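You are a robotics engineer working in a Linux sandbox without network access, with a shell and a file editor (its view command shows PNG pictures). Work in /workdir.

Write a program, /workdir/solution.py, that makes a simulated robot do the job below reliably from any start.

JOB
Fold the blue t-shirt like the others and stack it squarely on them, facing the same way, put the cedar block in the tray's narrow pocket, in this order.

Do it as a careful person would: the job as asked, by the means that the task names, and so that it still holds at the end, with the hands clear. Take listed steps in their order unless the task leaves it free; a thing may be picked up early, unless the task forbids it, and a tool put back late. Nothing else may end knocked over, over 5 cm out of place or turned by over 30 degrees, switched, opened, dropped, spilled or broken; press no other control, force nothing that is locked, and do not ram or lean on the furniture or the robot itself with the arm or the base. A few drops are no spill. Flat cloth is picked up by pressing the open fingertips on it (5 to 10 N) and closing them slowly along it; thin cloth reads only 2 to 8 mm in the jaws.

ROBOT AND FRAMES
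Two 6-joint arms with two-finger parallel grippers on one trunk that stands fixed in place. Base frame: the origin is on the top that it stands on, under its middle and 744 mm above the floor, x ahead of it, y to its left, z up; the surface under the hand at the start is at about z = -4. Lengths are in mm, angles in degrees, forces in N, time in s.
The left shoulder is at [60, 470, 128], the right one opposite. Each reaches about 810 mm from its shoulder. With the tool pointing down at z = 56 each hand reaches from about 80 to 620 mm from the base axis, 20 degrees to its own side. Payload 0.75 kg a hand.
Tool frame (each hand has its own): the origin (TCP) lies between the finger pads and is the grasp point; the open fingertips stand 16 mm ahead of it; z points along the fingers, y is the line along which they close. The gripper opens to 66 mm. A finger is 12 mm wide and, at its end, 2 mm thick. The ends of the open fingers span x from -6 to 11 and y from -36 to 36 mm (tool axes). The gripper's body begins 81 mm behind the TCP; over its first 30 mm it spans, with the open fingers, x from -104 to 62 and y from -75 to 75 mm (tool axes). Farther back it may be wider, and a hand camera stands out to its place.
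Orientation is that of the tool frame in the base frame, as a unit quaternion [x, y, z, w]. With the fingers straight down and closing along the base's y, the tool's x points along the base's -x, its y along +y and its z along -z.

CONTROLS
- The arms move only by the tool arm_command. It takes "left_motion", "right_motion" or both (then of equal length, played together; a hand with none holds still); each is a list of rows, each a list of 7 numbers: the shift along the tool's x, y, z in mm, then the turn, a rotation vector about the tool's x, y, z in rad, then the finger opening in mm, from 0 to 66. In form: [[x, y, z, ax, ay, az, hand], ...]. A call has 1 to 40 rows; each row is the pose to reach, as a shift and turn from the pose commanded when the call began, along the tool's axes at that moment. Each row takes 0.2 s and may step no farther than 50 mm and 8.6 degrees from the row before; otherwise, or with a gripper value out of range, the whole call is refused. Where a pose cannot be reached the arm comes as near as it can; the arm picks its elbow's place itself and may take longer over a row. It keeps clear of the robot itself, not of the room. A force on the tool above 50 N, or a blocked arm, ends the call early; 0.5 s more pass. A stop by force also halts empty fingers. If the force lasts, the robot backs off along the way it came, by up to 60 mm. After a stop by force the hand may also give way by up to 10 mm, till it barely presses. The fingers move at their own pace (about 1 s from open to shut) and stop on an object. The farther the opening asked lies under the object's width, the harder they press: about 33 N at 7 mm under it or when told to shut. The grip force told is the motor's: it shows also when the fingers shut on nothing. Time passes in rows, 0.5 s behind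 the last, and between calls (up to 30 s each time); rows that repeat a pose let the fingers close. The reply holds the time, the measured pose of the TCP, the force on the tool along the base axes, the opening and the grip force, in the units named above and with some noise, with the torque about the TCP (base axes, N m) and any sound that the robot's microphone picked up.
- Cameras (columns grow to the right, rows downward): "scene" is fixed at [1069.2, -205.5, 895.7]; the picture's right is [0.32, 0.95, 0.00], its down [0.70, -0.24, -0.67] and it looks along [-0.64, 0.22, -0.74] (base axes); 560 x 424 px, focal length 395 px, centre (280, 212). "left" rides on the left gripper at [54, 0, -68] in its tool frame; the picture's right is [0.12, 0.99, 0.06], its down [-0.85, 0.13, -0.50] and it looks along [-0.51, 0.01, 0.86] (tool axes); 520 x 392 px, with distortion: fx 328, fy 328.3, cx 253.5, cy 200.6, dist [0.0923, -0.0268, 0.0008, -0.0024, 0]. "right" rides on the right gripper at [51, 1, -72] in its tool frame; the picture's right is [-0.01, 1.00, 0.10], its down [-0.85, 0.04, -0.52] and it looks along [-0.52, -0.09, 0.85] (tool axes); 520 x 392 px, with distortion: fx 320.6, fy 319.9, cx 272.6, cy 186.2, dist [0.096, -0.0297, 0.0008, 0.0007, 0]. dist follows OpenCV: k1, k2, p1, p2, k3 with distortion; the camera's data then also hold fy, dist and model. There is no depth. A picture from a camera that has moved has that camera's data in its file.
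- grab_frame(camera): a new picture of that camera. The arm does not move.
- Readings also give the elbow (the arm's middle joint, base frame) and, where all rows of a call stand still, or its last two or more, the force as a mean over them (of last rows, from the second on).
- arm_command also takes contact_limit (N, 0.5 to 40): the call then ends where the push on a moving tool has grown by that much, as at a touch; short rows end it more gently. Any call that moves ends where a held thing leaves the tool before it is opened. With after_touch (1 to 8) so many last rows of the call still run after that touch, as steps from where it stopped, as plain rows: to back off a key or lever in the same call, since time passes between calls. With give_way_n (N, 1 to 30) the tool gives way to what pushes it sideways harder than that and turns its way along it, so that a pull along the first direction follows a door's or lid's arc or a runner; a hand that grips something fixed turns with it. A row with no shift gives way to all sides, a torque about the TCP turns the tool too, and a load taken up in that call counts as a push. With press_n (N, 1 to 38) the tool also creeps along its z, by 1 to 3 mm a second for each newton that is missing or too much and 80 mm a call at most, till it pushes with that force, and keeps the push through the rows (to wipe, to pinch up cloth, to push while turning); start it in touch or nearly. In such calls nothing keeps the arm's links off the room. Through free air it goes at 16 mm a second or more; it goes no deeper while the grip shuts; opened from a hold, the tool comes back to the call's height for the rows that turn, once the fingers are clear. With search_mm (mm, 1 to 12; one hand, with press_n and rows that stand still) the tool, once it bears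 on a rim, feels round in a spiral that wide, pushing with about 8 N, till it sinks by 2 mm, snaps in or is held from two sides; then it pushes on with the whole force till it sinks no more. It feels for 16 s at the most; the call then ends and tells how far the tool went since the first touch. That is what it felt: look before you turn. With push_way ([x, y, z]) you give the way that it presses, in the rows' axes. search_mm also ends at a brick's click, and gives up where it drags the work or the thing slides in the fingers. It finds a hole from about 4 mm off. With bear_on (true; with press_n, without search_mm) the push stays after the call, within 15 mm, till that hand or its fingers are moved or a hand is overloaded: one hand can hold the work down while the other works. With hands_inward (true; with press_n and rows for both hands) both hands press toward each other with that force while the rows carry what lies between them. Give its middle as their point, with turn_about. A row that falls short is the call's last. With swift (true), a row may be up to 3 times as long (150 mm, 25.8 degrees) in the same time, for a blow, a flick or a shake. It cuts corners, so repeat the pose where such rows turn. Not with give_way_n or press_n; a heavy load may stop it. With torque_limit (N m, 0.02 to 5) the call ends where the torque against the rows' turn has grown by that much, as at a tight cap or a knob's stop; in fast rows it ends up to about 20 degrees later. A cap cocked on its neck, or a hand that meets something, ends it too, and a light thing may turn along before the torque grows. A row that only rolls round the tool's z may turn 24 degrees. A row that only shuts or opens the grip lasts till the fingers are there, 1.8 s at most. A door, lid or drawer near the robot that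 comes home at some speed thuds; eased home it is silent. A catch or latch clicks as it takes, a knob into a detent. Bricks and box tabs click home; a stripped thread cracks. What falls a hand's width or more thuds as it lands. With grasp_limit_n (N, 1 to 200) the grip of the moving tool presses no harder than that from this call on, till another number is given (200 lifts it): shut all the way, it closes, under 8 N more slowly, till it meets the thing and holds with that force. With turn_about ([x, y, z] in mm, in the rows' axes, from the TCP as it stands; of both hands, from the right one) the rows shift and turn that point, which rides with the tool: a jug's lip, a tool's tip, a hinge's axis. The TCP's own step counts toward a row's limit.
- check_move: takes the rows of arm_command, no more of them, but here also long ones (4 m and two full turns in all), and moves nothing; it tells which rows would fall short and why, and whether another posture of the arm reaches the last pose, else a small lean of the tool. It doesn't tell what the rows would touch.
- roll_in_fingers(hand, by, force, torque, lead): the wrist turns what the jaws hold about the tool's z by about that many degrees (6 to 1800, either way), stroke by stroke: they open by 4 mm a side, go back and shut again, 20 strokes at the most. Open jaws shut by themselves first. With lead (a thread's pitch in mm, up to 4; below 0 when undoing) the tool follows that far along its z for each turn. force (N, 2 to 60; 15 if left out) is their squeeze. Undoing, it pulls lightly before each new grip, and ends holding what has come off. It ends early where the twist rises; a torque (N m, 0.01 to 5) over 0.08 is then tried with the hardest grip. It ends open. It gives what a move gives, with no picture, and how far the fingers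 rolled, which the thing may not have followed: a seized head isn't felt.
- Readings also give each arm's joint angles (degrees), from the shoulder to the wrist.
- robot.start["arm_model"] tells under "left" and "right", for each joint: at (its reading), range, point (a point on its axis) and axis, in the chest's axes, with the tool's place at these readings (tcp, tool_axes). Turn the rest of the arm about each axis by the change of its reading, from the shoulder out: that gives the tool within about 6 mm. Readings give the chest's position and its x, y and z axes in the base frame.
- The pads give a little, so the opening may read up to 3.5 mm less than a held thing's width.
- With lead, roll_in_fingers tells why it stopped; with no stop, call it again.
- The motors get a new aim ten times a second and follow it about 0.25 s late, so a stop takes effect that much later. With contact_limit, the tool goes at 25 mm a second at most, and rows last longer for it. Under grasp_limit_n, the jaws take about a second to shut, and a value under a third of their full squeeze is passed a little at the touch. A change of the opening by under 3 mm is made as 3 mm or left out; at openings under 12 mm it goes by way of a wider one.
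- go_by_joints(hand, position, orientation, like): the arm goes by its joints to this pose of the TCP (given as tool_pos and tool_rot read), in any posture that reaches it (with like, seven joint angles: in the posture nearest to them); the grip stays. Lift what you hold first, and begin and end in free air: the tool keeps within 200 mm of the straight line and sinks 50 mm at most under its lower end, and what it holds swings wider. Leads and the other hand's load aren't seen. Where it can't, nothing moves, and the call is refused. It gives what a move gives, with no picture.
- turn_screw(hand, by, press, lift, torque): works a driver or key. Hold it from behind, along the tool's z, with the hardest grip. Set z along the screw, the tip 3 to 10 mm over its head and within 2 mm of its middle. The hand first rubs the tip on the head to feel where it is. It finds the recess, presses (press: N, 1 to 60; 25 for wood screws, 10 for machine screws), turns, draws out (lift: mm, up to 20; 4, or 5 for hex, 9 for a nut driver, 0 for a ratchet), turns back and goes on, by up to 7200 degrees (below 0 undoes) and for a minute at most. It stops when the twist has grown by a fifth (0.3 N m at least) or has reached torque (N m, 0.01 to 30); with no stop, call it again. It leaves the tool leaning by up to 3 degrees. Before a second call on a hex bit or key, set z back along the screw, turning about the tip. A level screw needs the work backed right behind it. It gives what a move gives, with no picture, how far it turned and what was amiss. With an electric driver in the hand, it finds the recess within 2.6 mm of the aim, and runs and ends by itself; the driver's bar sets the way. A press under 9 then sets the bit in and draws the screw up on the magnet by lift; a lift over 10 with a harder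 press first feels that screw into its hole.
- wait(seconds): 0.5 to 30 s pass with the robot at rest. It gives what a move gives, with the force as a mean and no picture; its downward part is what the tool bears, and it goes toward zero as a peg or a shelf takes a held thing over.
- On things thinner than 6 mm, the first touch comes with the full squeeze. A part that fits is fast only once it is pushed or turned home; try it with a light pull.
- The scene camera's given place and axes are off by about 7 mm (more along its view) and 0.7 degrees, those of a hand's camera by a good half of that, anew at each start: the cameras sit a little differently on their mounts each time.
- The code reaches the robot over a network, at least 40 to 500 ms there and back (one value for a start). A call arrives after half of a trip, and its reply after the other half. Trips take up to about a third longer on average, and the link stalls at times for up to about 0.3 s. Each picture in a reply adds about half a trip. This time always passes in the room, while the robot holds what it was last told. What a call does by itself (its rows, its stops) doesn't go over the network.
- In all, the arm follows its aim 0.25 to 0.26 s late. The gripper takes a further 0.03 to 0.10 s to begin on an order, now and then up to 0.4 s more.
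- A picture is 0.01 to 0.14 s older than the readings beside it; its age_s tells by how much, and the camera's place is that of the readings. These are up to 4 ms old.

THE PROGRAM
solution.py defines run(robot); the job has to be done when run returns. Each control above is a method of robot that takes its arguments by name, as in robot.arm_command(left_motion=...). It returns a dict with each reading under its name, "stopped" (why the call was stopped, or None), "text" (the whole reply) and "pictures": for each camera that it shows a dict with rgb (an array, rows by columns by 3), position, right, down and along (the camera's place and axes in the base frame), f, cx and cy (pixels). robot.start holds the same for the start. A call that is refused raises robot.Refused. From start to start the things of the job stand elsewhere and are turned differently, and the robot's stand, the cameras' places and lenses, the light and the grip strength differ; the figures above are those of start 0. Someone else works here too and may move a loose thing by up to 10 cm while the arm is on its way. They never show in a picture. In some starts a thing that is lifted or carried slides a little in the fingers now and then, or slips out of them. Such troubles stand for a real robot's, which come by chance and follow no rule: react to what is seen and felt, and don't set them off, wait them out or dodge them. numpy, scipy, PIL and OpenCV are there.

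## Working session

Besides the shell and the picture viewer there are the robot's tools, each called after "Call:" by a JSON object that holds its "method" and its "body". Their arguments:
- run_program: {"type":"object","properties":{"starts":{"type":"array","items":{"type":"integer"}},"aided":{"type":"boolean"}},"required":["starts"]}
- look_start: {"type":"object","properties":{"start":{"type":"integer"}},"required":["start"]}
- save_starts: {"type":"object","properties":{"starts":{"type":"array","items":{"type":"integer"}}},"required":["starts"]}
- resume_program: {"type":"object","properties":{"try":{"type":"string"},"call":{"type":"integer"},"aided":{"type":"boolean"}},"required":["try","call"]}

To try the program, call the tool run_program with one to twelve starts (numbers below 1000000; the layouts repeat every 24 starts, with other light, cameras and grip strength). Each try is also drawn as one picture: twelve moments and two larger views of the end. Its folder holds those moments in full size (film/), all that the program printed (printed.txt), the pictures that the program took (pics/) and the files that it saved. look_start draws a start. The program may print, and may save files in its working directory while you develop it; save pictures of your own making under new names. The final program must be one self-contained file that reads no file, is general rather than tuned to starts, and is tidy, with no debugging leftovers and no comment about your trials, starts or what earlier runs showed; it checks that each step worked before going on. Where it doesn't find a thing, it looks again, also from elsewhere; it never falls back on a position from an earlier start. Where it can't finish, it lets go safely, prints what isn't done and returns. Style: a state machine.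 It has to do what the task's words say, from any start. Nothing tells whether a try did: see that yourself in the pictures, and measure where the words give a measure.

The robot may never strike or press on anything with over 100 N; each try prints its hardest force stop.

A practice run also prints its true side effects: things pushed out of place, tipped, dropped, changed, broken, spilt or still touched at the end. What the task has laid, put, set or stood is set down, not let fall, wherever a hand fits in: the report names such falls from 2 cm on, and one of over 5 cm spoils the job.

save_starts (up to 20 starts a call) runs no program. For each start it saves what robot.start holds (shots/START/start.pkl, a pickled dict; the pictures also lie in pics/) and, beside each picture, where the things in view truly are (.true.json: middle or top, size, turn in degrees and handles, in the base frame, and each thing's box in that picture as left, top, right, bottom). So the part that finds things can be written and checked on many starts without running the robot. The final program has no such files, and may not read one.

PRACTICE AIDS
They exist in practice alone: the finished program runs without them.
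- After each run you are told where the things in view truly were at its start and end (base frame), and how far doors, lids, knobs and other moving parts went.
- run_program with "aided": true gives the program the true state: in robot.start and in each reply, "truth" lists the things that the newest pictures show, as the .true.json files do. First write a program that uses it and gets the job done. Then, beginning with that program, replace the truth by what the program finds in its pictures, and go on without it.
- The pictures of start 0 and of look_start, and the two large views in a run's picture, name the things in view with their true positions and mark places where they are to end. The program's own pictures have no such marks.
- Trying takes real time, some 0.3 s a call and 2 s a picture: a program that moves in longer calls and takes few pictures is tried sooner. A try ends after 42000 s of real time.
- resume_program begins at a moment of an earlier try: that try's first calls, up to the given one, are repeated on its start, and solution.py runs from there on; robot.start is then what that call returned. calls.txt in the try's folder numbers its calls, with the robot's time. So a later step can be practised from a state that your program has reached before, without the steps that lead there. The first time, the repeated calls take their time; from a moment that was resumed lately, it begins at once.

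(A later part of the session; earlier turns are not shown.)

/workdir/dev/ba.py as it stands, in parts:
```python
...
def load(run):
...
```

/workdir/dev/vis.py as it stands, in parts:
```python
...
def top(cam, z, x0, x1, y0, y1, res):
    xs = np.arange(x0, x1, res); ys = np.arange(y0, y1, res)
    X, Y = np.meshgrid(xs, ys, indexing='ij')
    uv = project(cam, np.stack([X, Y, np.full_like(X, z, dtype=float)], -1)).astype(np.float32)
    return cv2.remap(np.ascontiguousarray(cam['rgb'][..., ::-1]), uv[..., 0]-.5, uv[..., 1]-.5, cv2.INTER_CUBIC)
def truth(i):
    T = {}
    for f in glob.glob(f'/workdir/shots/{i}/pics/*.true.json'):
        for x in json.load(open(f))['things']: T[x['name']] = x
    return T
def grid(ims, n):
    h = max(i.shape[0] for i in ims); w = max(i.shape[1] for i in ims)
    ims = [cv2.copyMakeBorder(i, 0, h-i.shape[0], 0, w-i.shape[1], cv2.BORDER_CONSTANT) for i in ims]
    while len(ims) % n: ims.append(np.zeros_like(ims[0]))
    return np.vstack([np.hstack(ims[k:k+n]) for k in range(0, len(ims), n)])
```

```bash
cd /workdir && ls && ls dev runs && cat dev/lib0.py
```

```text
dev
pics
runs
shots
solution.py
start0
tmp
dev:
ba.py
ba2.py
e1.py
e2.py
e3.py
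e4.py
e5.py
e6.py
e7.py
e8.py
kin.py
lib0.py
sheet.py
show.sh
vis.py

runs:
002_start1
004_start4
005_start12
006_start4
007_start4
008_start4
009_start4
010_start4
011_start0
011_start17
011_start7
import time, pickle
import numpy as np, cv2
from scipy.spatial.transform import Rotation as Rot, Slerp

_LOG = open('dev.txt', 'w')
def log(*a):
    print(*a, file=_LOG, flush=True)
DOWN = np.diag([-1.0, 1.0, -1.0])
def tool_rot(yaw=0.0, lean=0.0, lean_dir=0.0):
    """fingers down, turned by yaw; the fingers then point by lean toward the heading lean_dir"""
    R = Rot.from_euler('z', yaw, degrees=True).as_matrix() @ DOWN
    a = np.radians(lean_dir)
    ax = np.array([np.sin(a), -np.cos(a), 0.0])
    return Rot.from_rotvec(ax*np.radians(lean)).as_matrix() @ R

class Dev:
    def __init__(s, robot):
        s.r = robot; s.last = robot.start; s.log = []; s.n = 0
        s.cmd = {h: s.meas(h) for h in ('left', 'right')}
        s.grip = {h: (0.0 if s.last[h+'_grasp_force'] > 3 else s.last[h+'_grip_width']) for h in ('left', 'right')}
        s.t0 = time.time()
    def meas(s, h):
        return np.array(s.last[h+'_tool_pos'], float), Rot.from_quat(s.last[h+'_tool_rot']).as_matrix()
    def note(s, tag, rep):
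        s.n += 1
        if 'left_tool_pos' in rep: s.last = rep
        s.log.append((tag, rep, dict(s.cmd)))
        msg = f"[{s.n}] {tag} t={rep.get('time')} real={time.time()-s.t0:.0f} stop={rep.get('stopped')} pics={list((rep.get('pictures') or {}).keys())}"
        if 'left_tool_pos' in rep:
            for h in ('left', 'right'):
                p, R = s.meas(h)
                e = np.degrees(Rot.from_matrix(R @ s.cmd[h][1].T).as_rotvec())
                msg += f"\n     {h[0]} p={p} d={np.round(p-s.cmd[h][0],1)} e={np.round(e,1)} F={rep[h+'_wrist_force']} w={rep[h+'_grip_width']} g={rep[h+'_grasp_force']}"
        log(msg)
        for t in rep.get('truth') or []:
            if 'blue' in t['name']: log('     truth', str({k: v for k, v in t.items() if k not in ('name', 'box', 'corners')}).replace('.0,',',').replace('.0]',']'))
        return rep
    def save(s):
        pickle.dump(s.log, open('log.pkl', 'wb'))
    def pic(s, cam):
        rep = s.note('pic '+cam, s.r.grab_frame(camera=cam))
        return rep
    def joints(s, h, p, R):
        s.cmd[h] = (np.array(p, float), R)
        return s.note('joints '+h, s.r.go_by_joints(hand=h, position=[float(v) for v in p], orientation=Rot.from_matrix(R).as_quat().tolist()))
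    def move(s, left=None, right=None, step=40.0, turn=8.0, hold=0, tag='move', **kw):
        """left/right: list of (p, R, grip); None keeps"""
        ways = {h: w for h, w in (('left', left), ('right', right)) if w is not None}
        cur = {h: (s.cmd[h][0], s.cmd[h][1], s.grip[h]) for h in ways}
        rows = {h: [] for h in ways}
        for i in range(len(next(iter(ways.values())))):
            nxt = {h: tuple(c if v is None else (np.array(v, float) if k < 2 else v) for k, (v, c) in enumerate(zip(ways[h][i], cur[h]))) for h in ways}
            n = 1
            for h in ways:
                n = max(n, np.linalg.norm(nxt[h][0]-cur[h][0])/step, np.degrees(Rot.from_matrix(cur[h][1].T@nxt[h][1]).magnitude())/turn)
                if len(ways[h][i]) > 3: n = max(n, ways[h][i][3])
            n = int(np.ceil(n-1e-6))
            for h in ways:
                rv = Rot.from_matrix(cur[h][1].T@nxt[h][1]).as_rotvec()
                for k in range(1, n+1):
                    u = k/n
                    rows[h].append((cur[h][0]*(1-u)+nxt[h][0]*u, cur[h][1]@Rot.from_rotvec(rv*u).as_matrix(), cur[h][2]*(1-u)+nxt[h][2]*u))
            cur = nxt
        for h in ways: rows[h] += [rows[h][-1]]*hold
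        N = len(rows[h])
        for a in range(0, N, 40):
            args = {}
            for h in ways:
                p0, R0 = s.cmd[h]
                args[h+'_motion'] = [[*map(float, R0.T@(p-p0)), *map(float, Rot.from_matrix(R0.T@R).as_rotvec()), float(np.clip(g, 0, 66))] for p, R, g in rows[h][a:a+40]]
            rep = s.r.arm_command(**args, **kw)
            for h in ways:
                p, R, g = rows[h][min(a+40, N)-1]
                s.cmd[h] = (p, R); s.grip[h] = g
            s.note(f'{tag} n={min(40,N-a)}', rep)
            if 'out of reach' in rep['text']:
                log('   SHORT', [l for l in rep['text'].split('\n') if 'out of reach' in l])
                for h in ways:
                    if np.linalg.norm(s.meas(h)[0]+[0,0,6]-s.cmd[h][0]) > 14 or h+' hand out' in rep['text']: s.cmd[h] = (s.meas(h)[0]+[0,0,6], s.meas(h)[1])
                break
            if rep['stopped'] or 'press_n' in kw:
                for h in ways: s.cmd[h] = (np.array([*s.cmd[h][0][:2], s.meas(h)[0][2]]), s.cmd[h][1])
                break
        return rep
def thing(rep, key):
    for t in rep.get('truth') or []:
        if key in t['name']: return t

SH = {'left': np.array([60., 470, 128]), 'right': np.array([60., -470, 128])}
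def reach_rot(h, p, yaw, most=575):
    p = np.array(p, float); v = p-SH[h]; a = np.degrees(np.arctan2(v[1], v[0]))
    for lean in np.arange(0, 90, 2.0):
        R = tool_rot(yaw, lean, a)
        if np.linalg.norm(p-200*R[:, 2]-SH[h]) < most: break
    return R
def W(h, p, yaw, g=None, n=1):
    return (p, reach_rot(h, p, yaw), g, n)
def pinch(d, h, xy, yaw, zt, w=40, high=110, press=7):
    d.move(**{h: [W(h, [*xy, zt+high], yaw, w), W(h, [*xy, zt+45], yaw, w)]}, tag='over')
    e = d.meas(h)[0]-d.cmd[h][0]
    d.move(**{h: [([xy[0]-e[0], xy[1]-e[1], zt+5], None, w)]}, step=5, contact_limit=4, tag='touch')
    d.move(**{h: [(None, None, w, 2), (None, None, 0, 8)]}, press_n=press, tag='pinch')
def park(d, h):
    sg = 1 if h == 'left' else -1
    d.move(**{h: [W(h, [330, 400*sg, 260], -20*sg, 66)]}, tag='park')
def pinch2(d, spec, zt, w=40, high=110, press=7, close=1):
    """spec: hand -> (xy, yaw)"""
    d.move(**{h: [W(h, [*xy, zt+high], yaw, w), W(h, [*xy, zt+60], yaw, w)] for h, (xy, yaw) in spec.items()}, tag='over')
    e = {h: d.meas(h)[0]-d.cmd[h][0] for h in spec}
    d.move(**{h: [(np.array([*xy, zt+26])-e[h], None, w, 2)] for h, (xy, yaw) in spec.items()}, tag='near')
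    d.move(**{h: [(None, None, w, 5), (None, None, 0, close)] for h in spec}, press_n=press, tag='pinch')
def unit(v):
    v = np.array(v, float); return v/np.linalg.norm(v)
def head(v): return np.degrees(np.arctan2(v[1], v[0]))
def pair(x, z, half, yc, lean=0, n=1, g=None):
    out = []
    for h, sg in (('left', 1), ('right', -1)):
        p = np.array([x, yc+sg*half, z], float)
        v = p-SH[h]; a = head(v)
        for L in np.arange(lean, 90, 2.0):
            R = tool_rot(-90*sg, L, a)
            if np.linalg.norm(p-200*R[:, 2]-SH[h]) < 570: break
        out.append((p, R, g, n))
    return out
def go2(d, pts, **kw):
    return d.move(left=[p[0] for p in pts], right=[p[1] for p in pts], **kw)
def look(d, c, z=300, hands=('left', 'right')):
    ways = {}
    for h in hands:
        sg = 1 if h == 'left' else -1
        ways[h] = [([c[0], c[1]+sg*170, z], tool_rot(-90*sg), 66)]
    d.move(**ways, step=48, tag='look')
    for h in hands: d.pic(h)
    return d.pic('scene')
def level_rot(h, p, yaw, most=582):
    """lean only about the closing line"""
    p = np.array(p, float); v = p-SH[h]
    a = yaw if np.cos(np.radians(yaw-head(v))) > 0 else yaw+180
    for lean in np.arange(0, 50, 1.0):
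        R = tool_rot(yaw, lean, a)
        if np.linalg.norm(p-200*R[:, 2]-SH[h]) < most: break
    return R
def pinch3(d, spec, zt, w=36, high=90, press=6):
    """spec: hand -> (xy, yaw, shift while closing)"""
    Rs = {h: level_rot(h, [*s[0], zt+60], s[1]) for h, s in spec.items()}
    d.move(**{h: [W(h, [*s[0], zt+high], s[1], w), ([*s[0], zt+58], Rs[h], w)] for h, s in spec.items()}, step=48, tag='over')
    e = {h: d.meas(h)[0]-d.cmd[h][0] for h in spec}
    d.move(**{h: [(np.array([*s[0], zt+24])-e[h], None, w, 2)] for h, s in spec.items()}, tag='near')
    d.move(**{h: [(None, None, w, 4), (d.cmd[h][0]+[*s[2], 0], None, 12, 3), (None, None, 0)] for h, s in spec.items()}, press_n=press, tag='pinch')
def fold(d, h, a, b, yaw, zt, top, z1=30, n=7, op=30):
    a, b = np.array(a, float), np.array(b, float)
    pts = []
    for t in np.linspace(0, np.pi, n+1)[1:]:
        u = (1-np.cos(t))/2
        pts.append(W(h, [*(a+(b-a)*u), zt+28+(z1-28)*u+top*np.sin(t)], yaw))
    v = unit(b-a)
    d.move(**{h: pts+[(None, None, op), W(h, [*(b+v*10), zt+70], yaw), W(h, [*(b+v*10), zt+120], yaw)]}, step=48, tag='fold')
def look(d, c, z=300, hands=('left', 'right')):
    ways = {}
    for h in ('left', 'right'):
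        sg = 1 if h == 'left' else -1
        ways[h] = [([c[0], c[1]+sg*230, z], tool_rot(-90*sg), 66)]
    d.move(**ways, step=48, tag='look')
    for h in hands: d.pic(h)
    return d.pic('scene')
def frame(sh):
    hl, hr, sr, sl = [np.array(p[:2]) for p in sh['own_corners']]
    n = np.array(sh['neck'][:2]); u = unit((hl+hr)/2-n); v = np.array([-u[1], u[0]])
    return hl, hr, sl, sr, n, u, v
def pinch4(d, spec, zt, w=36, high=90, press=6):
    Rs = {h: level_rot(h, [*s[0], zt+60], s[1], 575) for h, s in spec.items()}
    d.move(**{h: [W(h, [*s[0], zt+high], s[1], w), ([*s[0], zt+62], Rs[h], w)] for h, s in spec.items()}, step=48, tag='over')
    e = {h: d.meas(h)[0]-d.cmd[h][0] for h in spec}
    d.move(**{h: [(np.array([*s[0], zt])-Rs[h][:, 2]*25-e[h], None, w, 2)] for h, s in spec.items()}, tag='near')
    d.move(**{h: [(None, None, w, 5), (None, None, 0)] for h, s in spec.items()}, press_n=press, tag='pinch')
def tuck(d, pts, out, yaw, zt, path, stretch=4):
    pinch4(d, {h: (p, yaw) for h, p in pts.items()}, zt)
    m = (pts['left']+pts['right'])/2
    def way(h, path):
        p = pts[h]+unit(pts[h]-m)*stretch
        res = []
        for o, z, g in path:
            tip = np.array([*(p+out*o), zt+z]); R = reach_rot(h, tip+[0, 0, 12], yaw, 580)
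            res.append((tip-R[:, 2]*16, R, g))
        return res
    d.move(**{h: way(h, path[0]) for h in pts}, step=40, tag='lift'); d.pic('scene')
    d.move(**{h: way(h, path[1]) for h in pts}, step=40, tag='lay')
def frame_up(sh):
    hl, hr, sr, sl = [np.array(p[:2]) for p in sh['own_corners']]
    n = np.array(sh['neck'][:2]); m = (hl+hr)/2; u = unit(n-m); v = np.array([-u[1], u[0]])
    return hl, hr, m, n, u, v
```

```bash
cd /workdir && cat dev/kin.py && cat dev/vis.py && cat dev/sheet.py && cat dev/show.sh
```

```text
import numpy as np
from scipy.spatial.transform import Rotation as Rot
UP, FORE, HAND, BEND = 305.94, 300.0, 199.7, np.radians(11.31)
def ik(h, p, R):
    sg = 1 if h == 'left' else -1
    w = np.asarray(p) - HAND*R[:, 2] - [60, 470*sg, 128]
    q1 = np.arctan2(w[1], w[0]); r = np.hypot(w[0], w[1]); D = np.hypot(r, w[2])
    c = np.clip((D*D-UP*UP-FORE*FORE)/(2*UP*FORE), -1, 1); e = np.arccos(c)
    a = np.arctan2(r, w[2]) - np.arctan2(FORE*np.sin(e), UP+FORE*c)
    F = Rot.from_euler('ZY', [q1, a+e]).as_matrix()
    M = F.T @ R
    q5 = np.arccos(np.clip(M[2, 2], -1, 1)); q4 = np.arctan2(M[1, 2], M[0, 2]); q6 = np.arctan2(M[2, 1], -M[2, 0])
    return np.degrees([q1, a-BEND, e+BEND, q4, q5, q6])
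def fk(h, q):
    sg = 1 if h == 'left' else -1
    q = np.radians(np.atleast_2d(q))
    A = Rot.from_euler('ZY', np.c_[q[:, 0], q[:, 1]+BEND]).as_matrix()
    F = Rot.from_euler('ZY', np.c_[q[:, 0], q[:, 1]+q[:, 2]]).as_matrix()
    R = F @ Rot.from_euler('ZYZ', q[:, 3:]).as_matrix()
    return np.array([60, 470*sg, 128])+UP*A[:, :, 2]+FORE*F[:, :, 2]+HAND*R[:, :, 2], R
import numpy as np, cv2, pickle, json, glob
def project(cam, P):
    d = np.asarray(P, float) - np.asarray(cam['position'])
    z = d @ np.asarray(cam['along']); x = d @ np.asarray(cam['right']) / z; y = d @ np.asarray(cam['down']) / z
    bad = z <= 1
    if 'dist' in cam:
        k1, k2, p1, p2, k3 = cam['dist']; r2 = x*x+y*y
        bad = bad | (r2 > 1.6)
        g = 1+k1*r2+k2*r2*r2+k3*r2**3
        x, y = x*g+2*p1*x*y+p2*(r2+2*x*x), y*g+p1*(r2+2*y*y)+2*p2*x*y
    uv = np.stack([cam['cx']+cam['f']*x, cam['cy']+cam.get('fy', cam['f'])*y], -1)
    uv[bad] = -1e4
    return uv
def top(cam, z, x0, x1, y0, y1, res):
    xs = np.arange(x0, x1, res); ys = np.arange(y0, y1, res)
    X, Y = np.meshgrid(xs, ys, indexing='ij')
    uv = project(cam, np.stack([X, Y, np.full_like(X, z, dtype=float)], -1)).astype(np.float32)
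    return cv2.remap(np.ascontiguousarray(cam['rgb'][..., ::-1]), uv[..., 0]-.5, uv[..., 1]-.5, cv2.INTER_CUBIC)
def truth(i):
    T = {}
    for f in glob.glob(f'/workdir/shots/{i}/pics/*.true.json'):
        for x in json.load(open(f))['things']: T[x['name']] = x
    return T
def grid(ims, n):
    h = max(i.shape[0] for i in ims); w = max(i.shape[1] for i in ims)
    ims = [cv2.copyMakeBorder(i, 0, h-i.shape[0], 0, w-i.shape[1], cv2.BORDER_CONSTANT) for i in ims]
    while len(ims) % n: ims.append(np.zeros_like(ims[0]))
    return np.vstack([np.hstack(ims[k:k+n]) for k in range(0, len(ims), n)])
import sys,glob,cv2,os
sys.path.insert(0,'/workdir/dev')
from vis import grid
run=sorted(glob.glob('/workdir/runs/'+sys.argv[1]+'*'))[-1]
fs=[f for f in sorted(glob.glob(run+"/pics/*.png")) if "/000_" not in f]
if len(sys.argv)>2 and sys.argv[2]!='all': fs=[f for f in fs if any(c in os.path.basename(f) for c in sys.argv[2].split(','))]
if len(sys.argv)>3: fs=eval('fs['+sys.argv[3]+']') if ':' in sys.argv[3] else [fs[int(i)] for i in sys.argv[3].split(',')]
sc=float(sys.argv[4]) if len(sys.argv)>4 else 1
ims=[]
for f in fs:
    im=cv2.resize(cv2.imread(f),None,fx=sc,fy=sc,interpolation=cv2.INTER_AREA if sc<1 else cv2.INTER_CUBIC); cv2.putText(im,os.path.basename(f)[:-4],(4,16),0,0.5,(0,255,255),1); ims.append(im)
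cv2.imwrite('/workdir/tmp/v.png',grid(ims,min(len(ims),max(1,int(1700/(560*sc)))))); print(run,len(fs))
#!/bin/bash
# compact dev log
python3 - "$1" <<'P'
import sys,glob,re
run=sorted(glob.glob('/workdir/runs/'+sys.argv[1]+'*'))[-1]
last={}
for l in open(run+'/dev.txt'):
    l=l.rstrip()
    if re.match(r'\[\d+\] pic',l): continue
    k=l.strip()[:3]
    key=l.split('d=')[0] if k in('l p','r p') else l
    if k in('l p','r p','tru'):
        if last.get(k)==key: continue
        last[k]=key
    print(re.sub(r' +',' ',l.replace(' stop=None pics=[]','').replace("'",''))[:170])
P
```

View /workdir/start0/pics/000_scene.png

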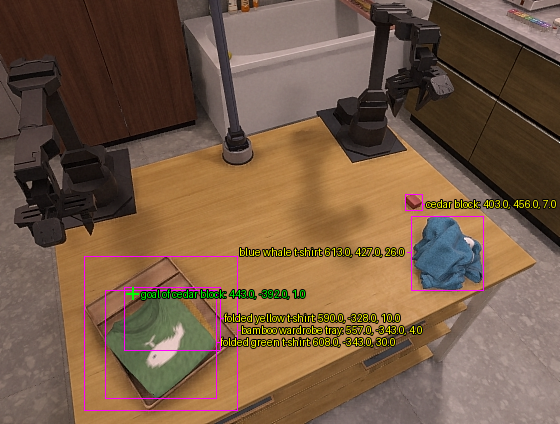

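```bash
cd /workdir && ls runs/008_start4 runs/008_start4/pics runs/010_start4/pics; cat dev/e5.py; cat dev/e4.py; cat dev/e3.py; python3 -c "
import json
for t in json.load(open('shots/4/pics/000_scene.true.json'))['things']: print(t)
print([k for k in json.load(open('shots/4/pics/000_scene.true.json'))])"
```

```text
runs/008_start4:
calls.txt
dev.txt
film
film.png
log.pkl
pics
printed.txt
solution.py

runs/008_start4/pics:
031_scene.json
031_scene.png
034_scene.json
034_scene.png
040_scene.json
040_scene.png
044_left.json
044_left.png
045_right.json
045_right.png
046_scene.json
046_scene.png
052_scene.json
052_scene.png
054_scene.json
054_scene.png
058_left.json
058_left.png
059_right.json
059_right.png
060_scene.json
060_scene.png

runs/010_start4/pics:
049_scene.json
049_scene.png
050_scene.json
050_scene.png
056_scene.json
056_scene.png
060_left.json
060_left.png
061_right.json
061_right.png
062_scene.json
062_scene.png
069_scene.json
069_scene.png
072_left.json
072_left.png
073_right.json
073_right.png
074_scene.json
074_scene.png
def run(robot):
    d = Dev(robot)
    try:
        zt = -3; yc = 110
        d.joints('left', [400, 300, 200], tool_rot(-90))
        d.joints('right', [330, -250, 200], tool_rot(60))
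        sh = thing(d.pic('scene'), 'blue')
        a, b = np.array(sh['own_corners'][2][:2]), np.array(sh['own_corners'][3][:2])
        n = np.array(sh['neck'][:2])
        ua, ub = unit(n-a), unit(n-b)
        ga = a+ua*12+np.array([-ua[1], ua[0]])*5
        gb = b+ub*15+np.array([ub[1], -ub[0]])*12
        pinch2(d, {'right': (ga, head(ua)+15), 'left': (gb, head(ub))}, zt, 44)
        go2(d, [pair(400, 200, 205, yc), pair(450, 350, 228, yc)], step=45); d.pic('scene')
        go2(d, [pair(470, 290, 228, yc), pair(400, 200, 228, yc), pair(270, 70, 228, yc), pair(200, 25, 228, yc), pair(200, 25, 228, yc, g=40), pair(210, 100, 235, yc)], step=45)
        sh = thing(look(d, (300, yc)), 'blue')
        a, b = np.array(sh['own_corners'][0][:2]), np.array(sh['own_corners'][1][:2])
        pinch2(d, {'left': (a+[-12, -14], -90), 'right': (b+[-12, 14], 90)}, zt, 44)
        go2(d, [pair(400, 130, 130, yc), pair(300, 270, 130, yc), pair(210, 320, 130, yc)], step=45); d.pic('scene')
        go2(d, [pair(200, 360, 130, yc)], step=45); d.pic('scene')
        go2(d, [pair(300, 240, 130, yc), pair(420, 100, 130, yc), pair(490, 25, 130, yc), pair(490, 25, 130, yc, g=40), pair(490, 90, 135, yc)], step=45)
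        look(d, (300, yc))
    finally:
        d.save()
def run(robot):
    d = Dev(robot)
    try:
        zt = -3
        d.joints('left', [400, 300, 200], tool_rot(-90))
        d.joints('right', [330, -250, 200], tool_rot(60))
        sh = thing(d.pic('scene'), 'blue')
        a, b = np.array(sh['own_corners'][2][:2]), np.array(sh['own_corners'][3][:2])
        n = np.array(sh['neck'][:2])
        ua, ub = unit(n-a), unit(n-b)
        ga = a+ua*12+np.array([-ua[1], ua[0]])*5
        gb = b+ub*15+np.array([ub[1], -ub[0]])*12
        pinch2(d, {'right': (ga, head(ua)+15), 'left': (gb, head(ub))}, zt, 44)
        def both(x, z, half, yc=90, lean=0, n=1, g=None):
            return ([x, yc+half, z], tool_rot(-90, lean, -90), g, n), ([x, yc-half, z], tool_rot(90, lean, 90), g, n)
        def go(pts, **kw):
            d.move(left=[p[0] for p in pts], right=[p[1] for p in pts], **kw)
        go([both(380, 200, 205, 120, 20), both(330, 480, 215, 90, 50)], step=45); d.pic('scene'); d.pic('left')
        go([both(330, 480, 230, 90, 50)]); d.pic('scene')
        go([both(470, 470, 230, 90, 65), both(470, 380, 230, 90, 60)]); d.pic('scene')
        go([both(380, 250, 230, 90, 40), both(260, 130, 230, 90, 20)]); d.pic('scene')
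        go([both(170, 45, 230, 90, 10), both(120, 30, 230, 90, 10)]); d.pic('scene')
        go([both(120, 25, 230, 90, 10), both(120, 25, 230, 90, 10, g=40), both(120, 120, 230, 90, 10), both(250, 250, 330, 0, 0, g=66)]); d.pic('scene'); d.pic('left'); d.pic('right')
    finally:
        d.save()
def run(robot):
    d = Dev(robot)
    try:
        sh = thing(robot.start, 'blue'); c = np.array(sh['centre']); zt = sh['own_corners'][2][2]-1
        park(d, 'right')
        for yaw in (0, 90, -90):
            a = np.radians(yaw); u = np.array([np.cos(a), np.sin(a), 0])
            R = tool_rot(yaw, 15 if yaw == 0 else 0, yaw+180)
            d.move(left=[(c*[1,1,0]-u*(30 if yaw == 0 else 100)+[0,0,190], R, 66)]); d.pic('left')
        k = np.array(sh['own_corners'][2]); n = np.array(sh['neck'])
        u = (n-k)[:2]/np.linalg.norm((n-k)[:2])
        g = k[:2]+u*8
        pinch(d, 'left', g, np.degrees(np.arctan2(-u[1], -u[0])), zt, 50, high=130)
        d.pic('left')
        d.move(left=[W('left', [*g, 50], -90)]); d.pic('scene'); d.pic('left')
        for t in (0.33, 0.66, 1.0):
            q = g+(np.array([340, -40])-g)*t
            d.move(left=[W('left', [*q, 50], -90)], step=20); d.pic('scene')
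        d.move(left=[W('left', [*q, 22], -90), (None, None, 40, 4), W('left', [*q, 150], -90)])
        d.move(left=[([330, 100, 260], tool_rot(-50, 10, 130), 66)]); d.pic('left'); d.pic('scene')
    finally:
        d.save()
{'name': 'blue whale t-shirt', 'centre': [507.0, 362.0, 27.0], 'corners': [[599.0, 415.0, 2.0], [416.0, 446.0, 15.0], [418.0, 347.0, 70.0], [570.0, 252.0, -2.0]], 'top_z': 97.0, 'own_corners': [[475.0, 353.0, 5.0], [500.0, 344.0, -2.0], [559.0, 271.0, -2.0], [488.0, 464.0, -2.0]], 'lies_open': 0.21, 'neck': [553.0, 375.0, -2.0], 'box': [394, 209, 467, 289]}
{'name': 'cedar block', 'centre': [326.0, 426.0, 7.0], 'size': [39.0, 29.0, 22.0], 'yaw': -29.0, 'tilt': 0, 'foot_top_z': [-3.0, 18.0], 'box': [400, 185, 413, 200]}
{'name': "tray's narrow pocket", 'top': [164.0, -270.0, 1.0], 'size': [222.0, 55.0], 'yaw': 86.0}
{'name': 'folded green t-shirt', 'centre': [321.0, -283.0, 31.0], 'corners': [[430.0, -358.0, 32.0], [439.0, -219.0, 32.0], [238.0, -184.0, 37.0], [226.0, -369.0, 37.0]], 'top_z': 42.0, 'box': [124, 247, 215, 343]}
{'name': 'folded yellow t-shirt', 'centre': [323.0, -280.0, 11.0], 'corners': [[431.0, -357.0, 14.0], [442.0, -219.0, 13.0], [243.0, -180.0, 18.0], [228.0, -365.0, 19.0]], 'top_z': 21.0, 'box': [146, 253, 216, 345]}
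{'name': 'bamboo wardrobe tray', 'centre': [288.0, -279.0, 4.0], 'size': [238.0, 317.0, 16.0], 'yaw': 86.0, 'tilt': 0, 'foot_top_z': [-3.0, 12.0], 'box': [110, 219, 232, 360]}
['time_s', 'things']
```

```bash
cd /workdir && python3 dev/sheet.py 008 all : 1 && cp tmp/v.png tmp/v8.png && python3 dev/sheet.py 006 all : 0.75
```

```text
/workdir/runs/008_start4 11
/workdir/runs/006_start4 11
```

View /workdir/tmp/v8.png

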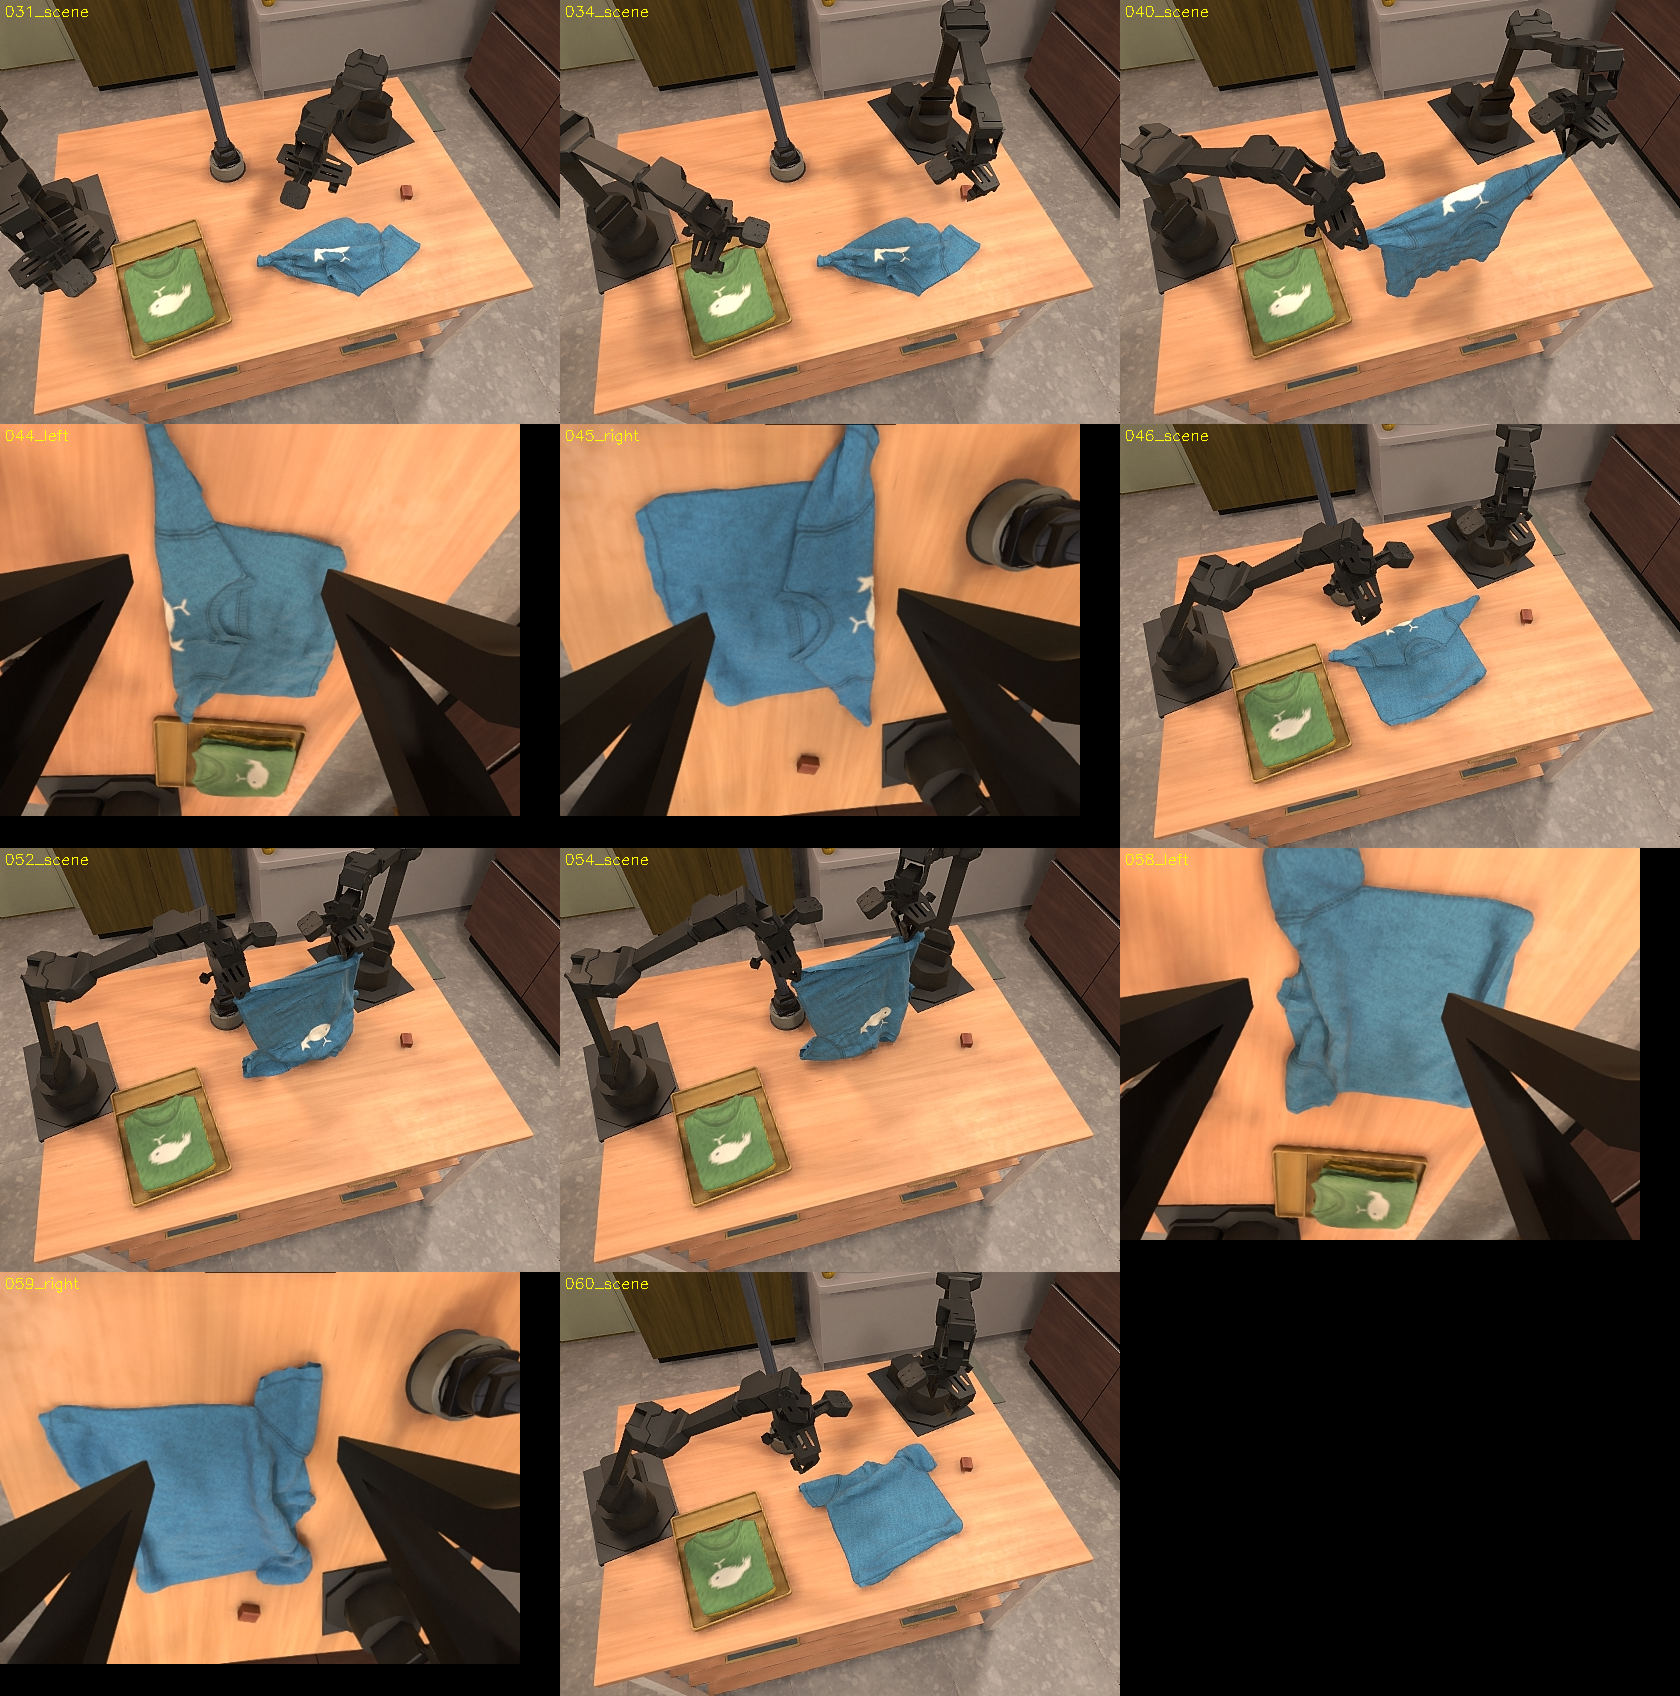

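View /workdir/tmp/v.png

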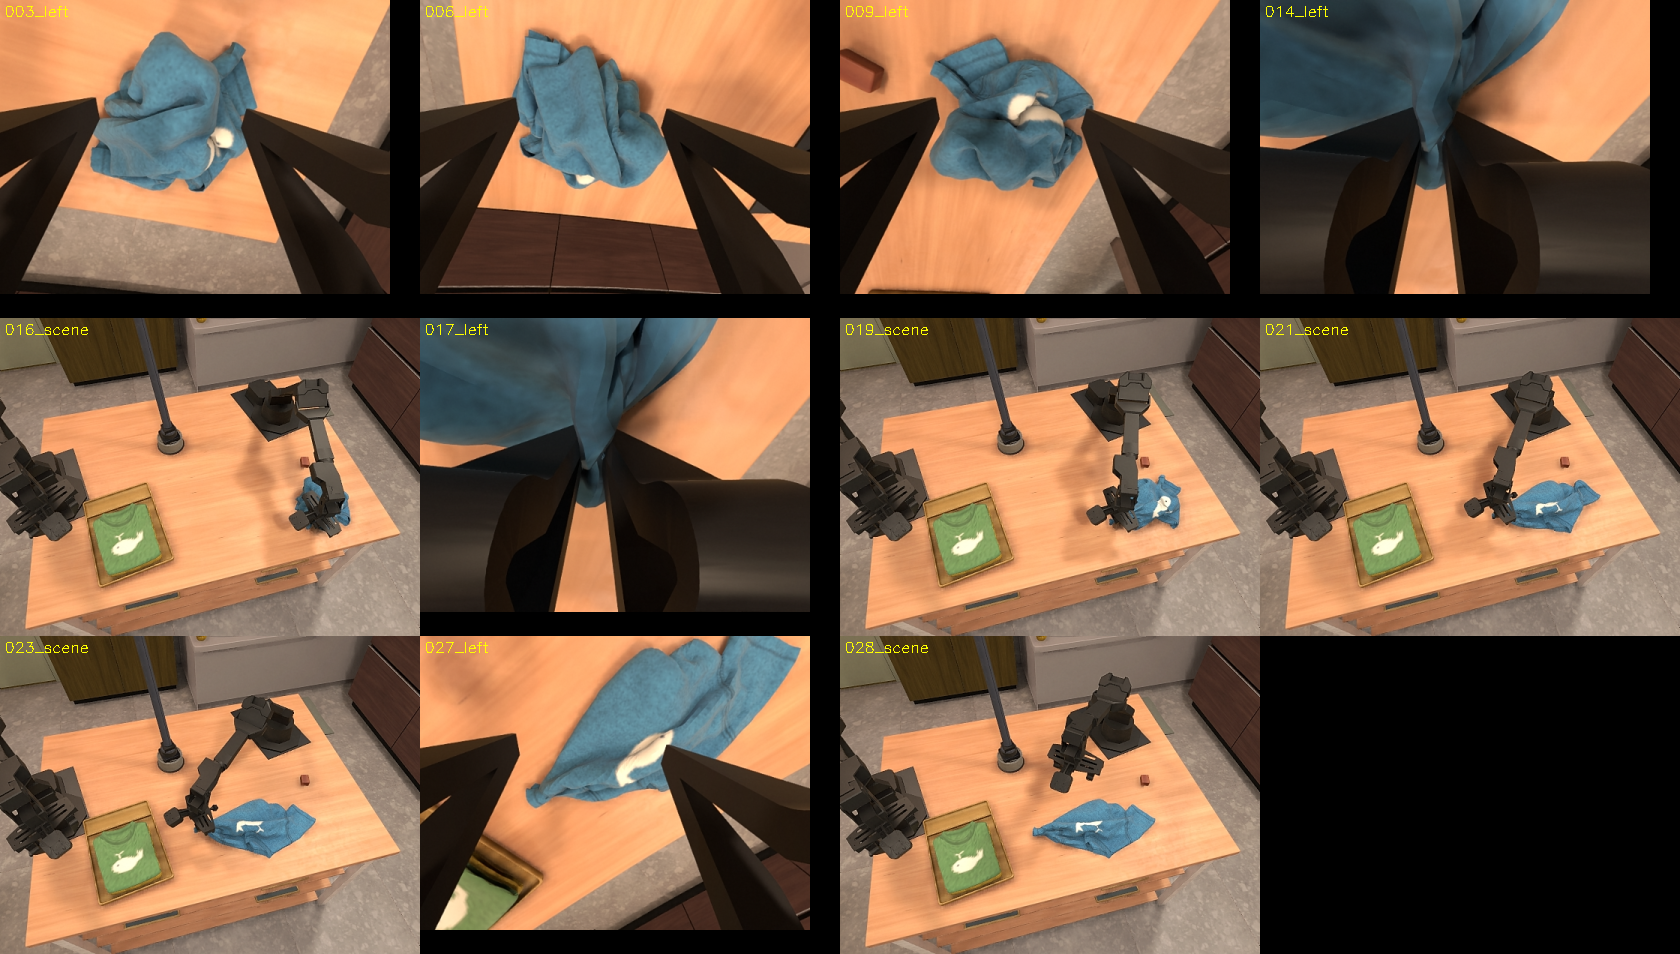

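```bash
cd /workdir && python3 dev/sheet.py 009 all : 0.75; cat dev/e6.py; cat > tmp/p.py <<'E'
import sys,pickle; sys.path.insert(0,'dev')
from vis import *
ims=[]
for s in range(24):
    S=pickle.load(open(f'shots/{s}/start.pkl','rb')); T=truth(s)
    g=T.get('folded green t-shirt')
    if not g: continue
    c=g['centre']
    im=top(S['pictures']['scene'],g['top_z']-2,c[0]-170,c[0]+150,c[1]-140,c[1]+140,1.0)
    cv2.putText(im,str(s),(4,16),0,0.5,(0,255,255),1); ims.append(im)
    P=np.array(g['corners'])[:,:2]
    print(s,[int(np.linalg.norm(P[i]-P[i-1])) for i in range(4)], np.round(np.array(T['folded yellow t-shirt']['centre'])-c) if 'folded yellow t-shirt' in T else None, g['top_z'])
cv2.imwrite('tmp/p.png',grid(ims[:18],6))
E
python3 tmp/p.py
```

```text
/workdir/runs/009_start4 11
def run(robot):
    d = Dev(robot)
    try:
        zt = -3; yc = 90
        for h in d.cmd: d.cmd[h] = (d.cmd[h][0]+[0, 0, 14], tool_rot(-90 if h == 'left' else 90))
        sh = thing(d.pic('scene'), 'blue')
        a, b = np.array(sh['own_corners'][0][:2]), np.array(sh['own_corners'][1][:2])
        pinch3(d, {'left': (a+[-8, -14], -90, [-10, 0]), 'right': (b+[-8, 14], 90, [-10, 0])}, zt)
        go2(d, [pair(400, 130, 120, 55), pair(300, 270, 126, 60), pair(230, 420, 126, yc), pair(140, 420, 126, yc)], step=45); d.pic('scene')
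        go2(d, [pair(140, 380, 126, yc), pair(270, 250, 126, yc), pair(430, 100, 126, yc), pair(520, 25, 126, yc), pair(520, 25, 126, yc, g=40), pair(525, 90, 130, yc)], step=45)
        hl, hr, sl, sr, n, u, v = frame(thing(look(d, (310, yc)), 'blue'))
        A = head(u)
        pinch3(d, {'left': (hl-u*15-v*8, A, -v*10), 'right': (hr-u*15+v*8, A, v*10)}, zt)
        m = (hl+hr)/2-u*15
        d.pic('left'); d.pic('right')
        fold(d, 'left', d.meas('left')[0][:2], m+v*48, A, zt, 45); d.move(left=[W('left', [400, 350, 150], 0)], step=48)
        fold(d, 'right', d.meas('right')[0][:2], m-v*48, A, zt, 45)
        look(d, (310, yc))
    finally:
        d.save()
0 [204, 139, 201, 186] [-18.  15. -20.] 41.0
1 [203, 140, 203, 186] [  2.   2. -20.] 39.0
3 [139, 203, 186, 204] [  3.   1. -20.] 37.0
4 [204, 139, 204, 185] [  2.   3. -20.] 42.0
5 [139, 203, 186, 203] [  3.   1. -20.] 43.0
6 [204, 139, 203, 185] [  1.   3. -20.] 42.0
8 [139, 203, 185, 204] [  3.   2. -20.] 40.0
9 [203, 139, 203, 187] [  2.   3. -19.] 38.0
10 [204, 139, 204, 186] [  1.   3. -20.] 35.0
13 [139, 203, 186, 203] [  3.   2. -20.] 38.0
16 [139, 203, 186, 204] [  2.   2. -20.] 43.0
17 [139, 203, 186, 204] [  3.   2. -20.] 45.0
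19 [204, 138, 203, 186] [  1.   4. -20.] 43.0
20 [203, 139, 203, 186] [  2.   3. -19.] 43.0
22 [139, 203, 186, 204] [  3.   2. -20.] 40.0
23 [203, 139, 203, 185] [  1.   3. -20.] 37.0
```

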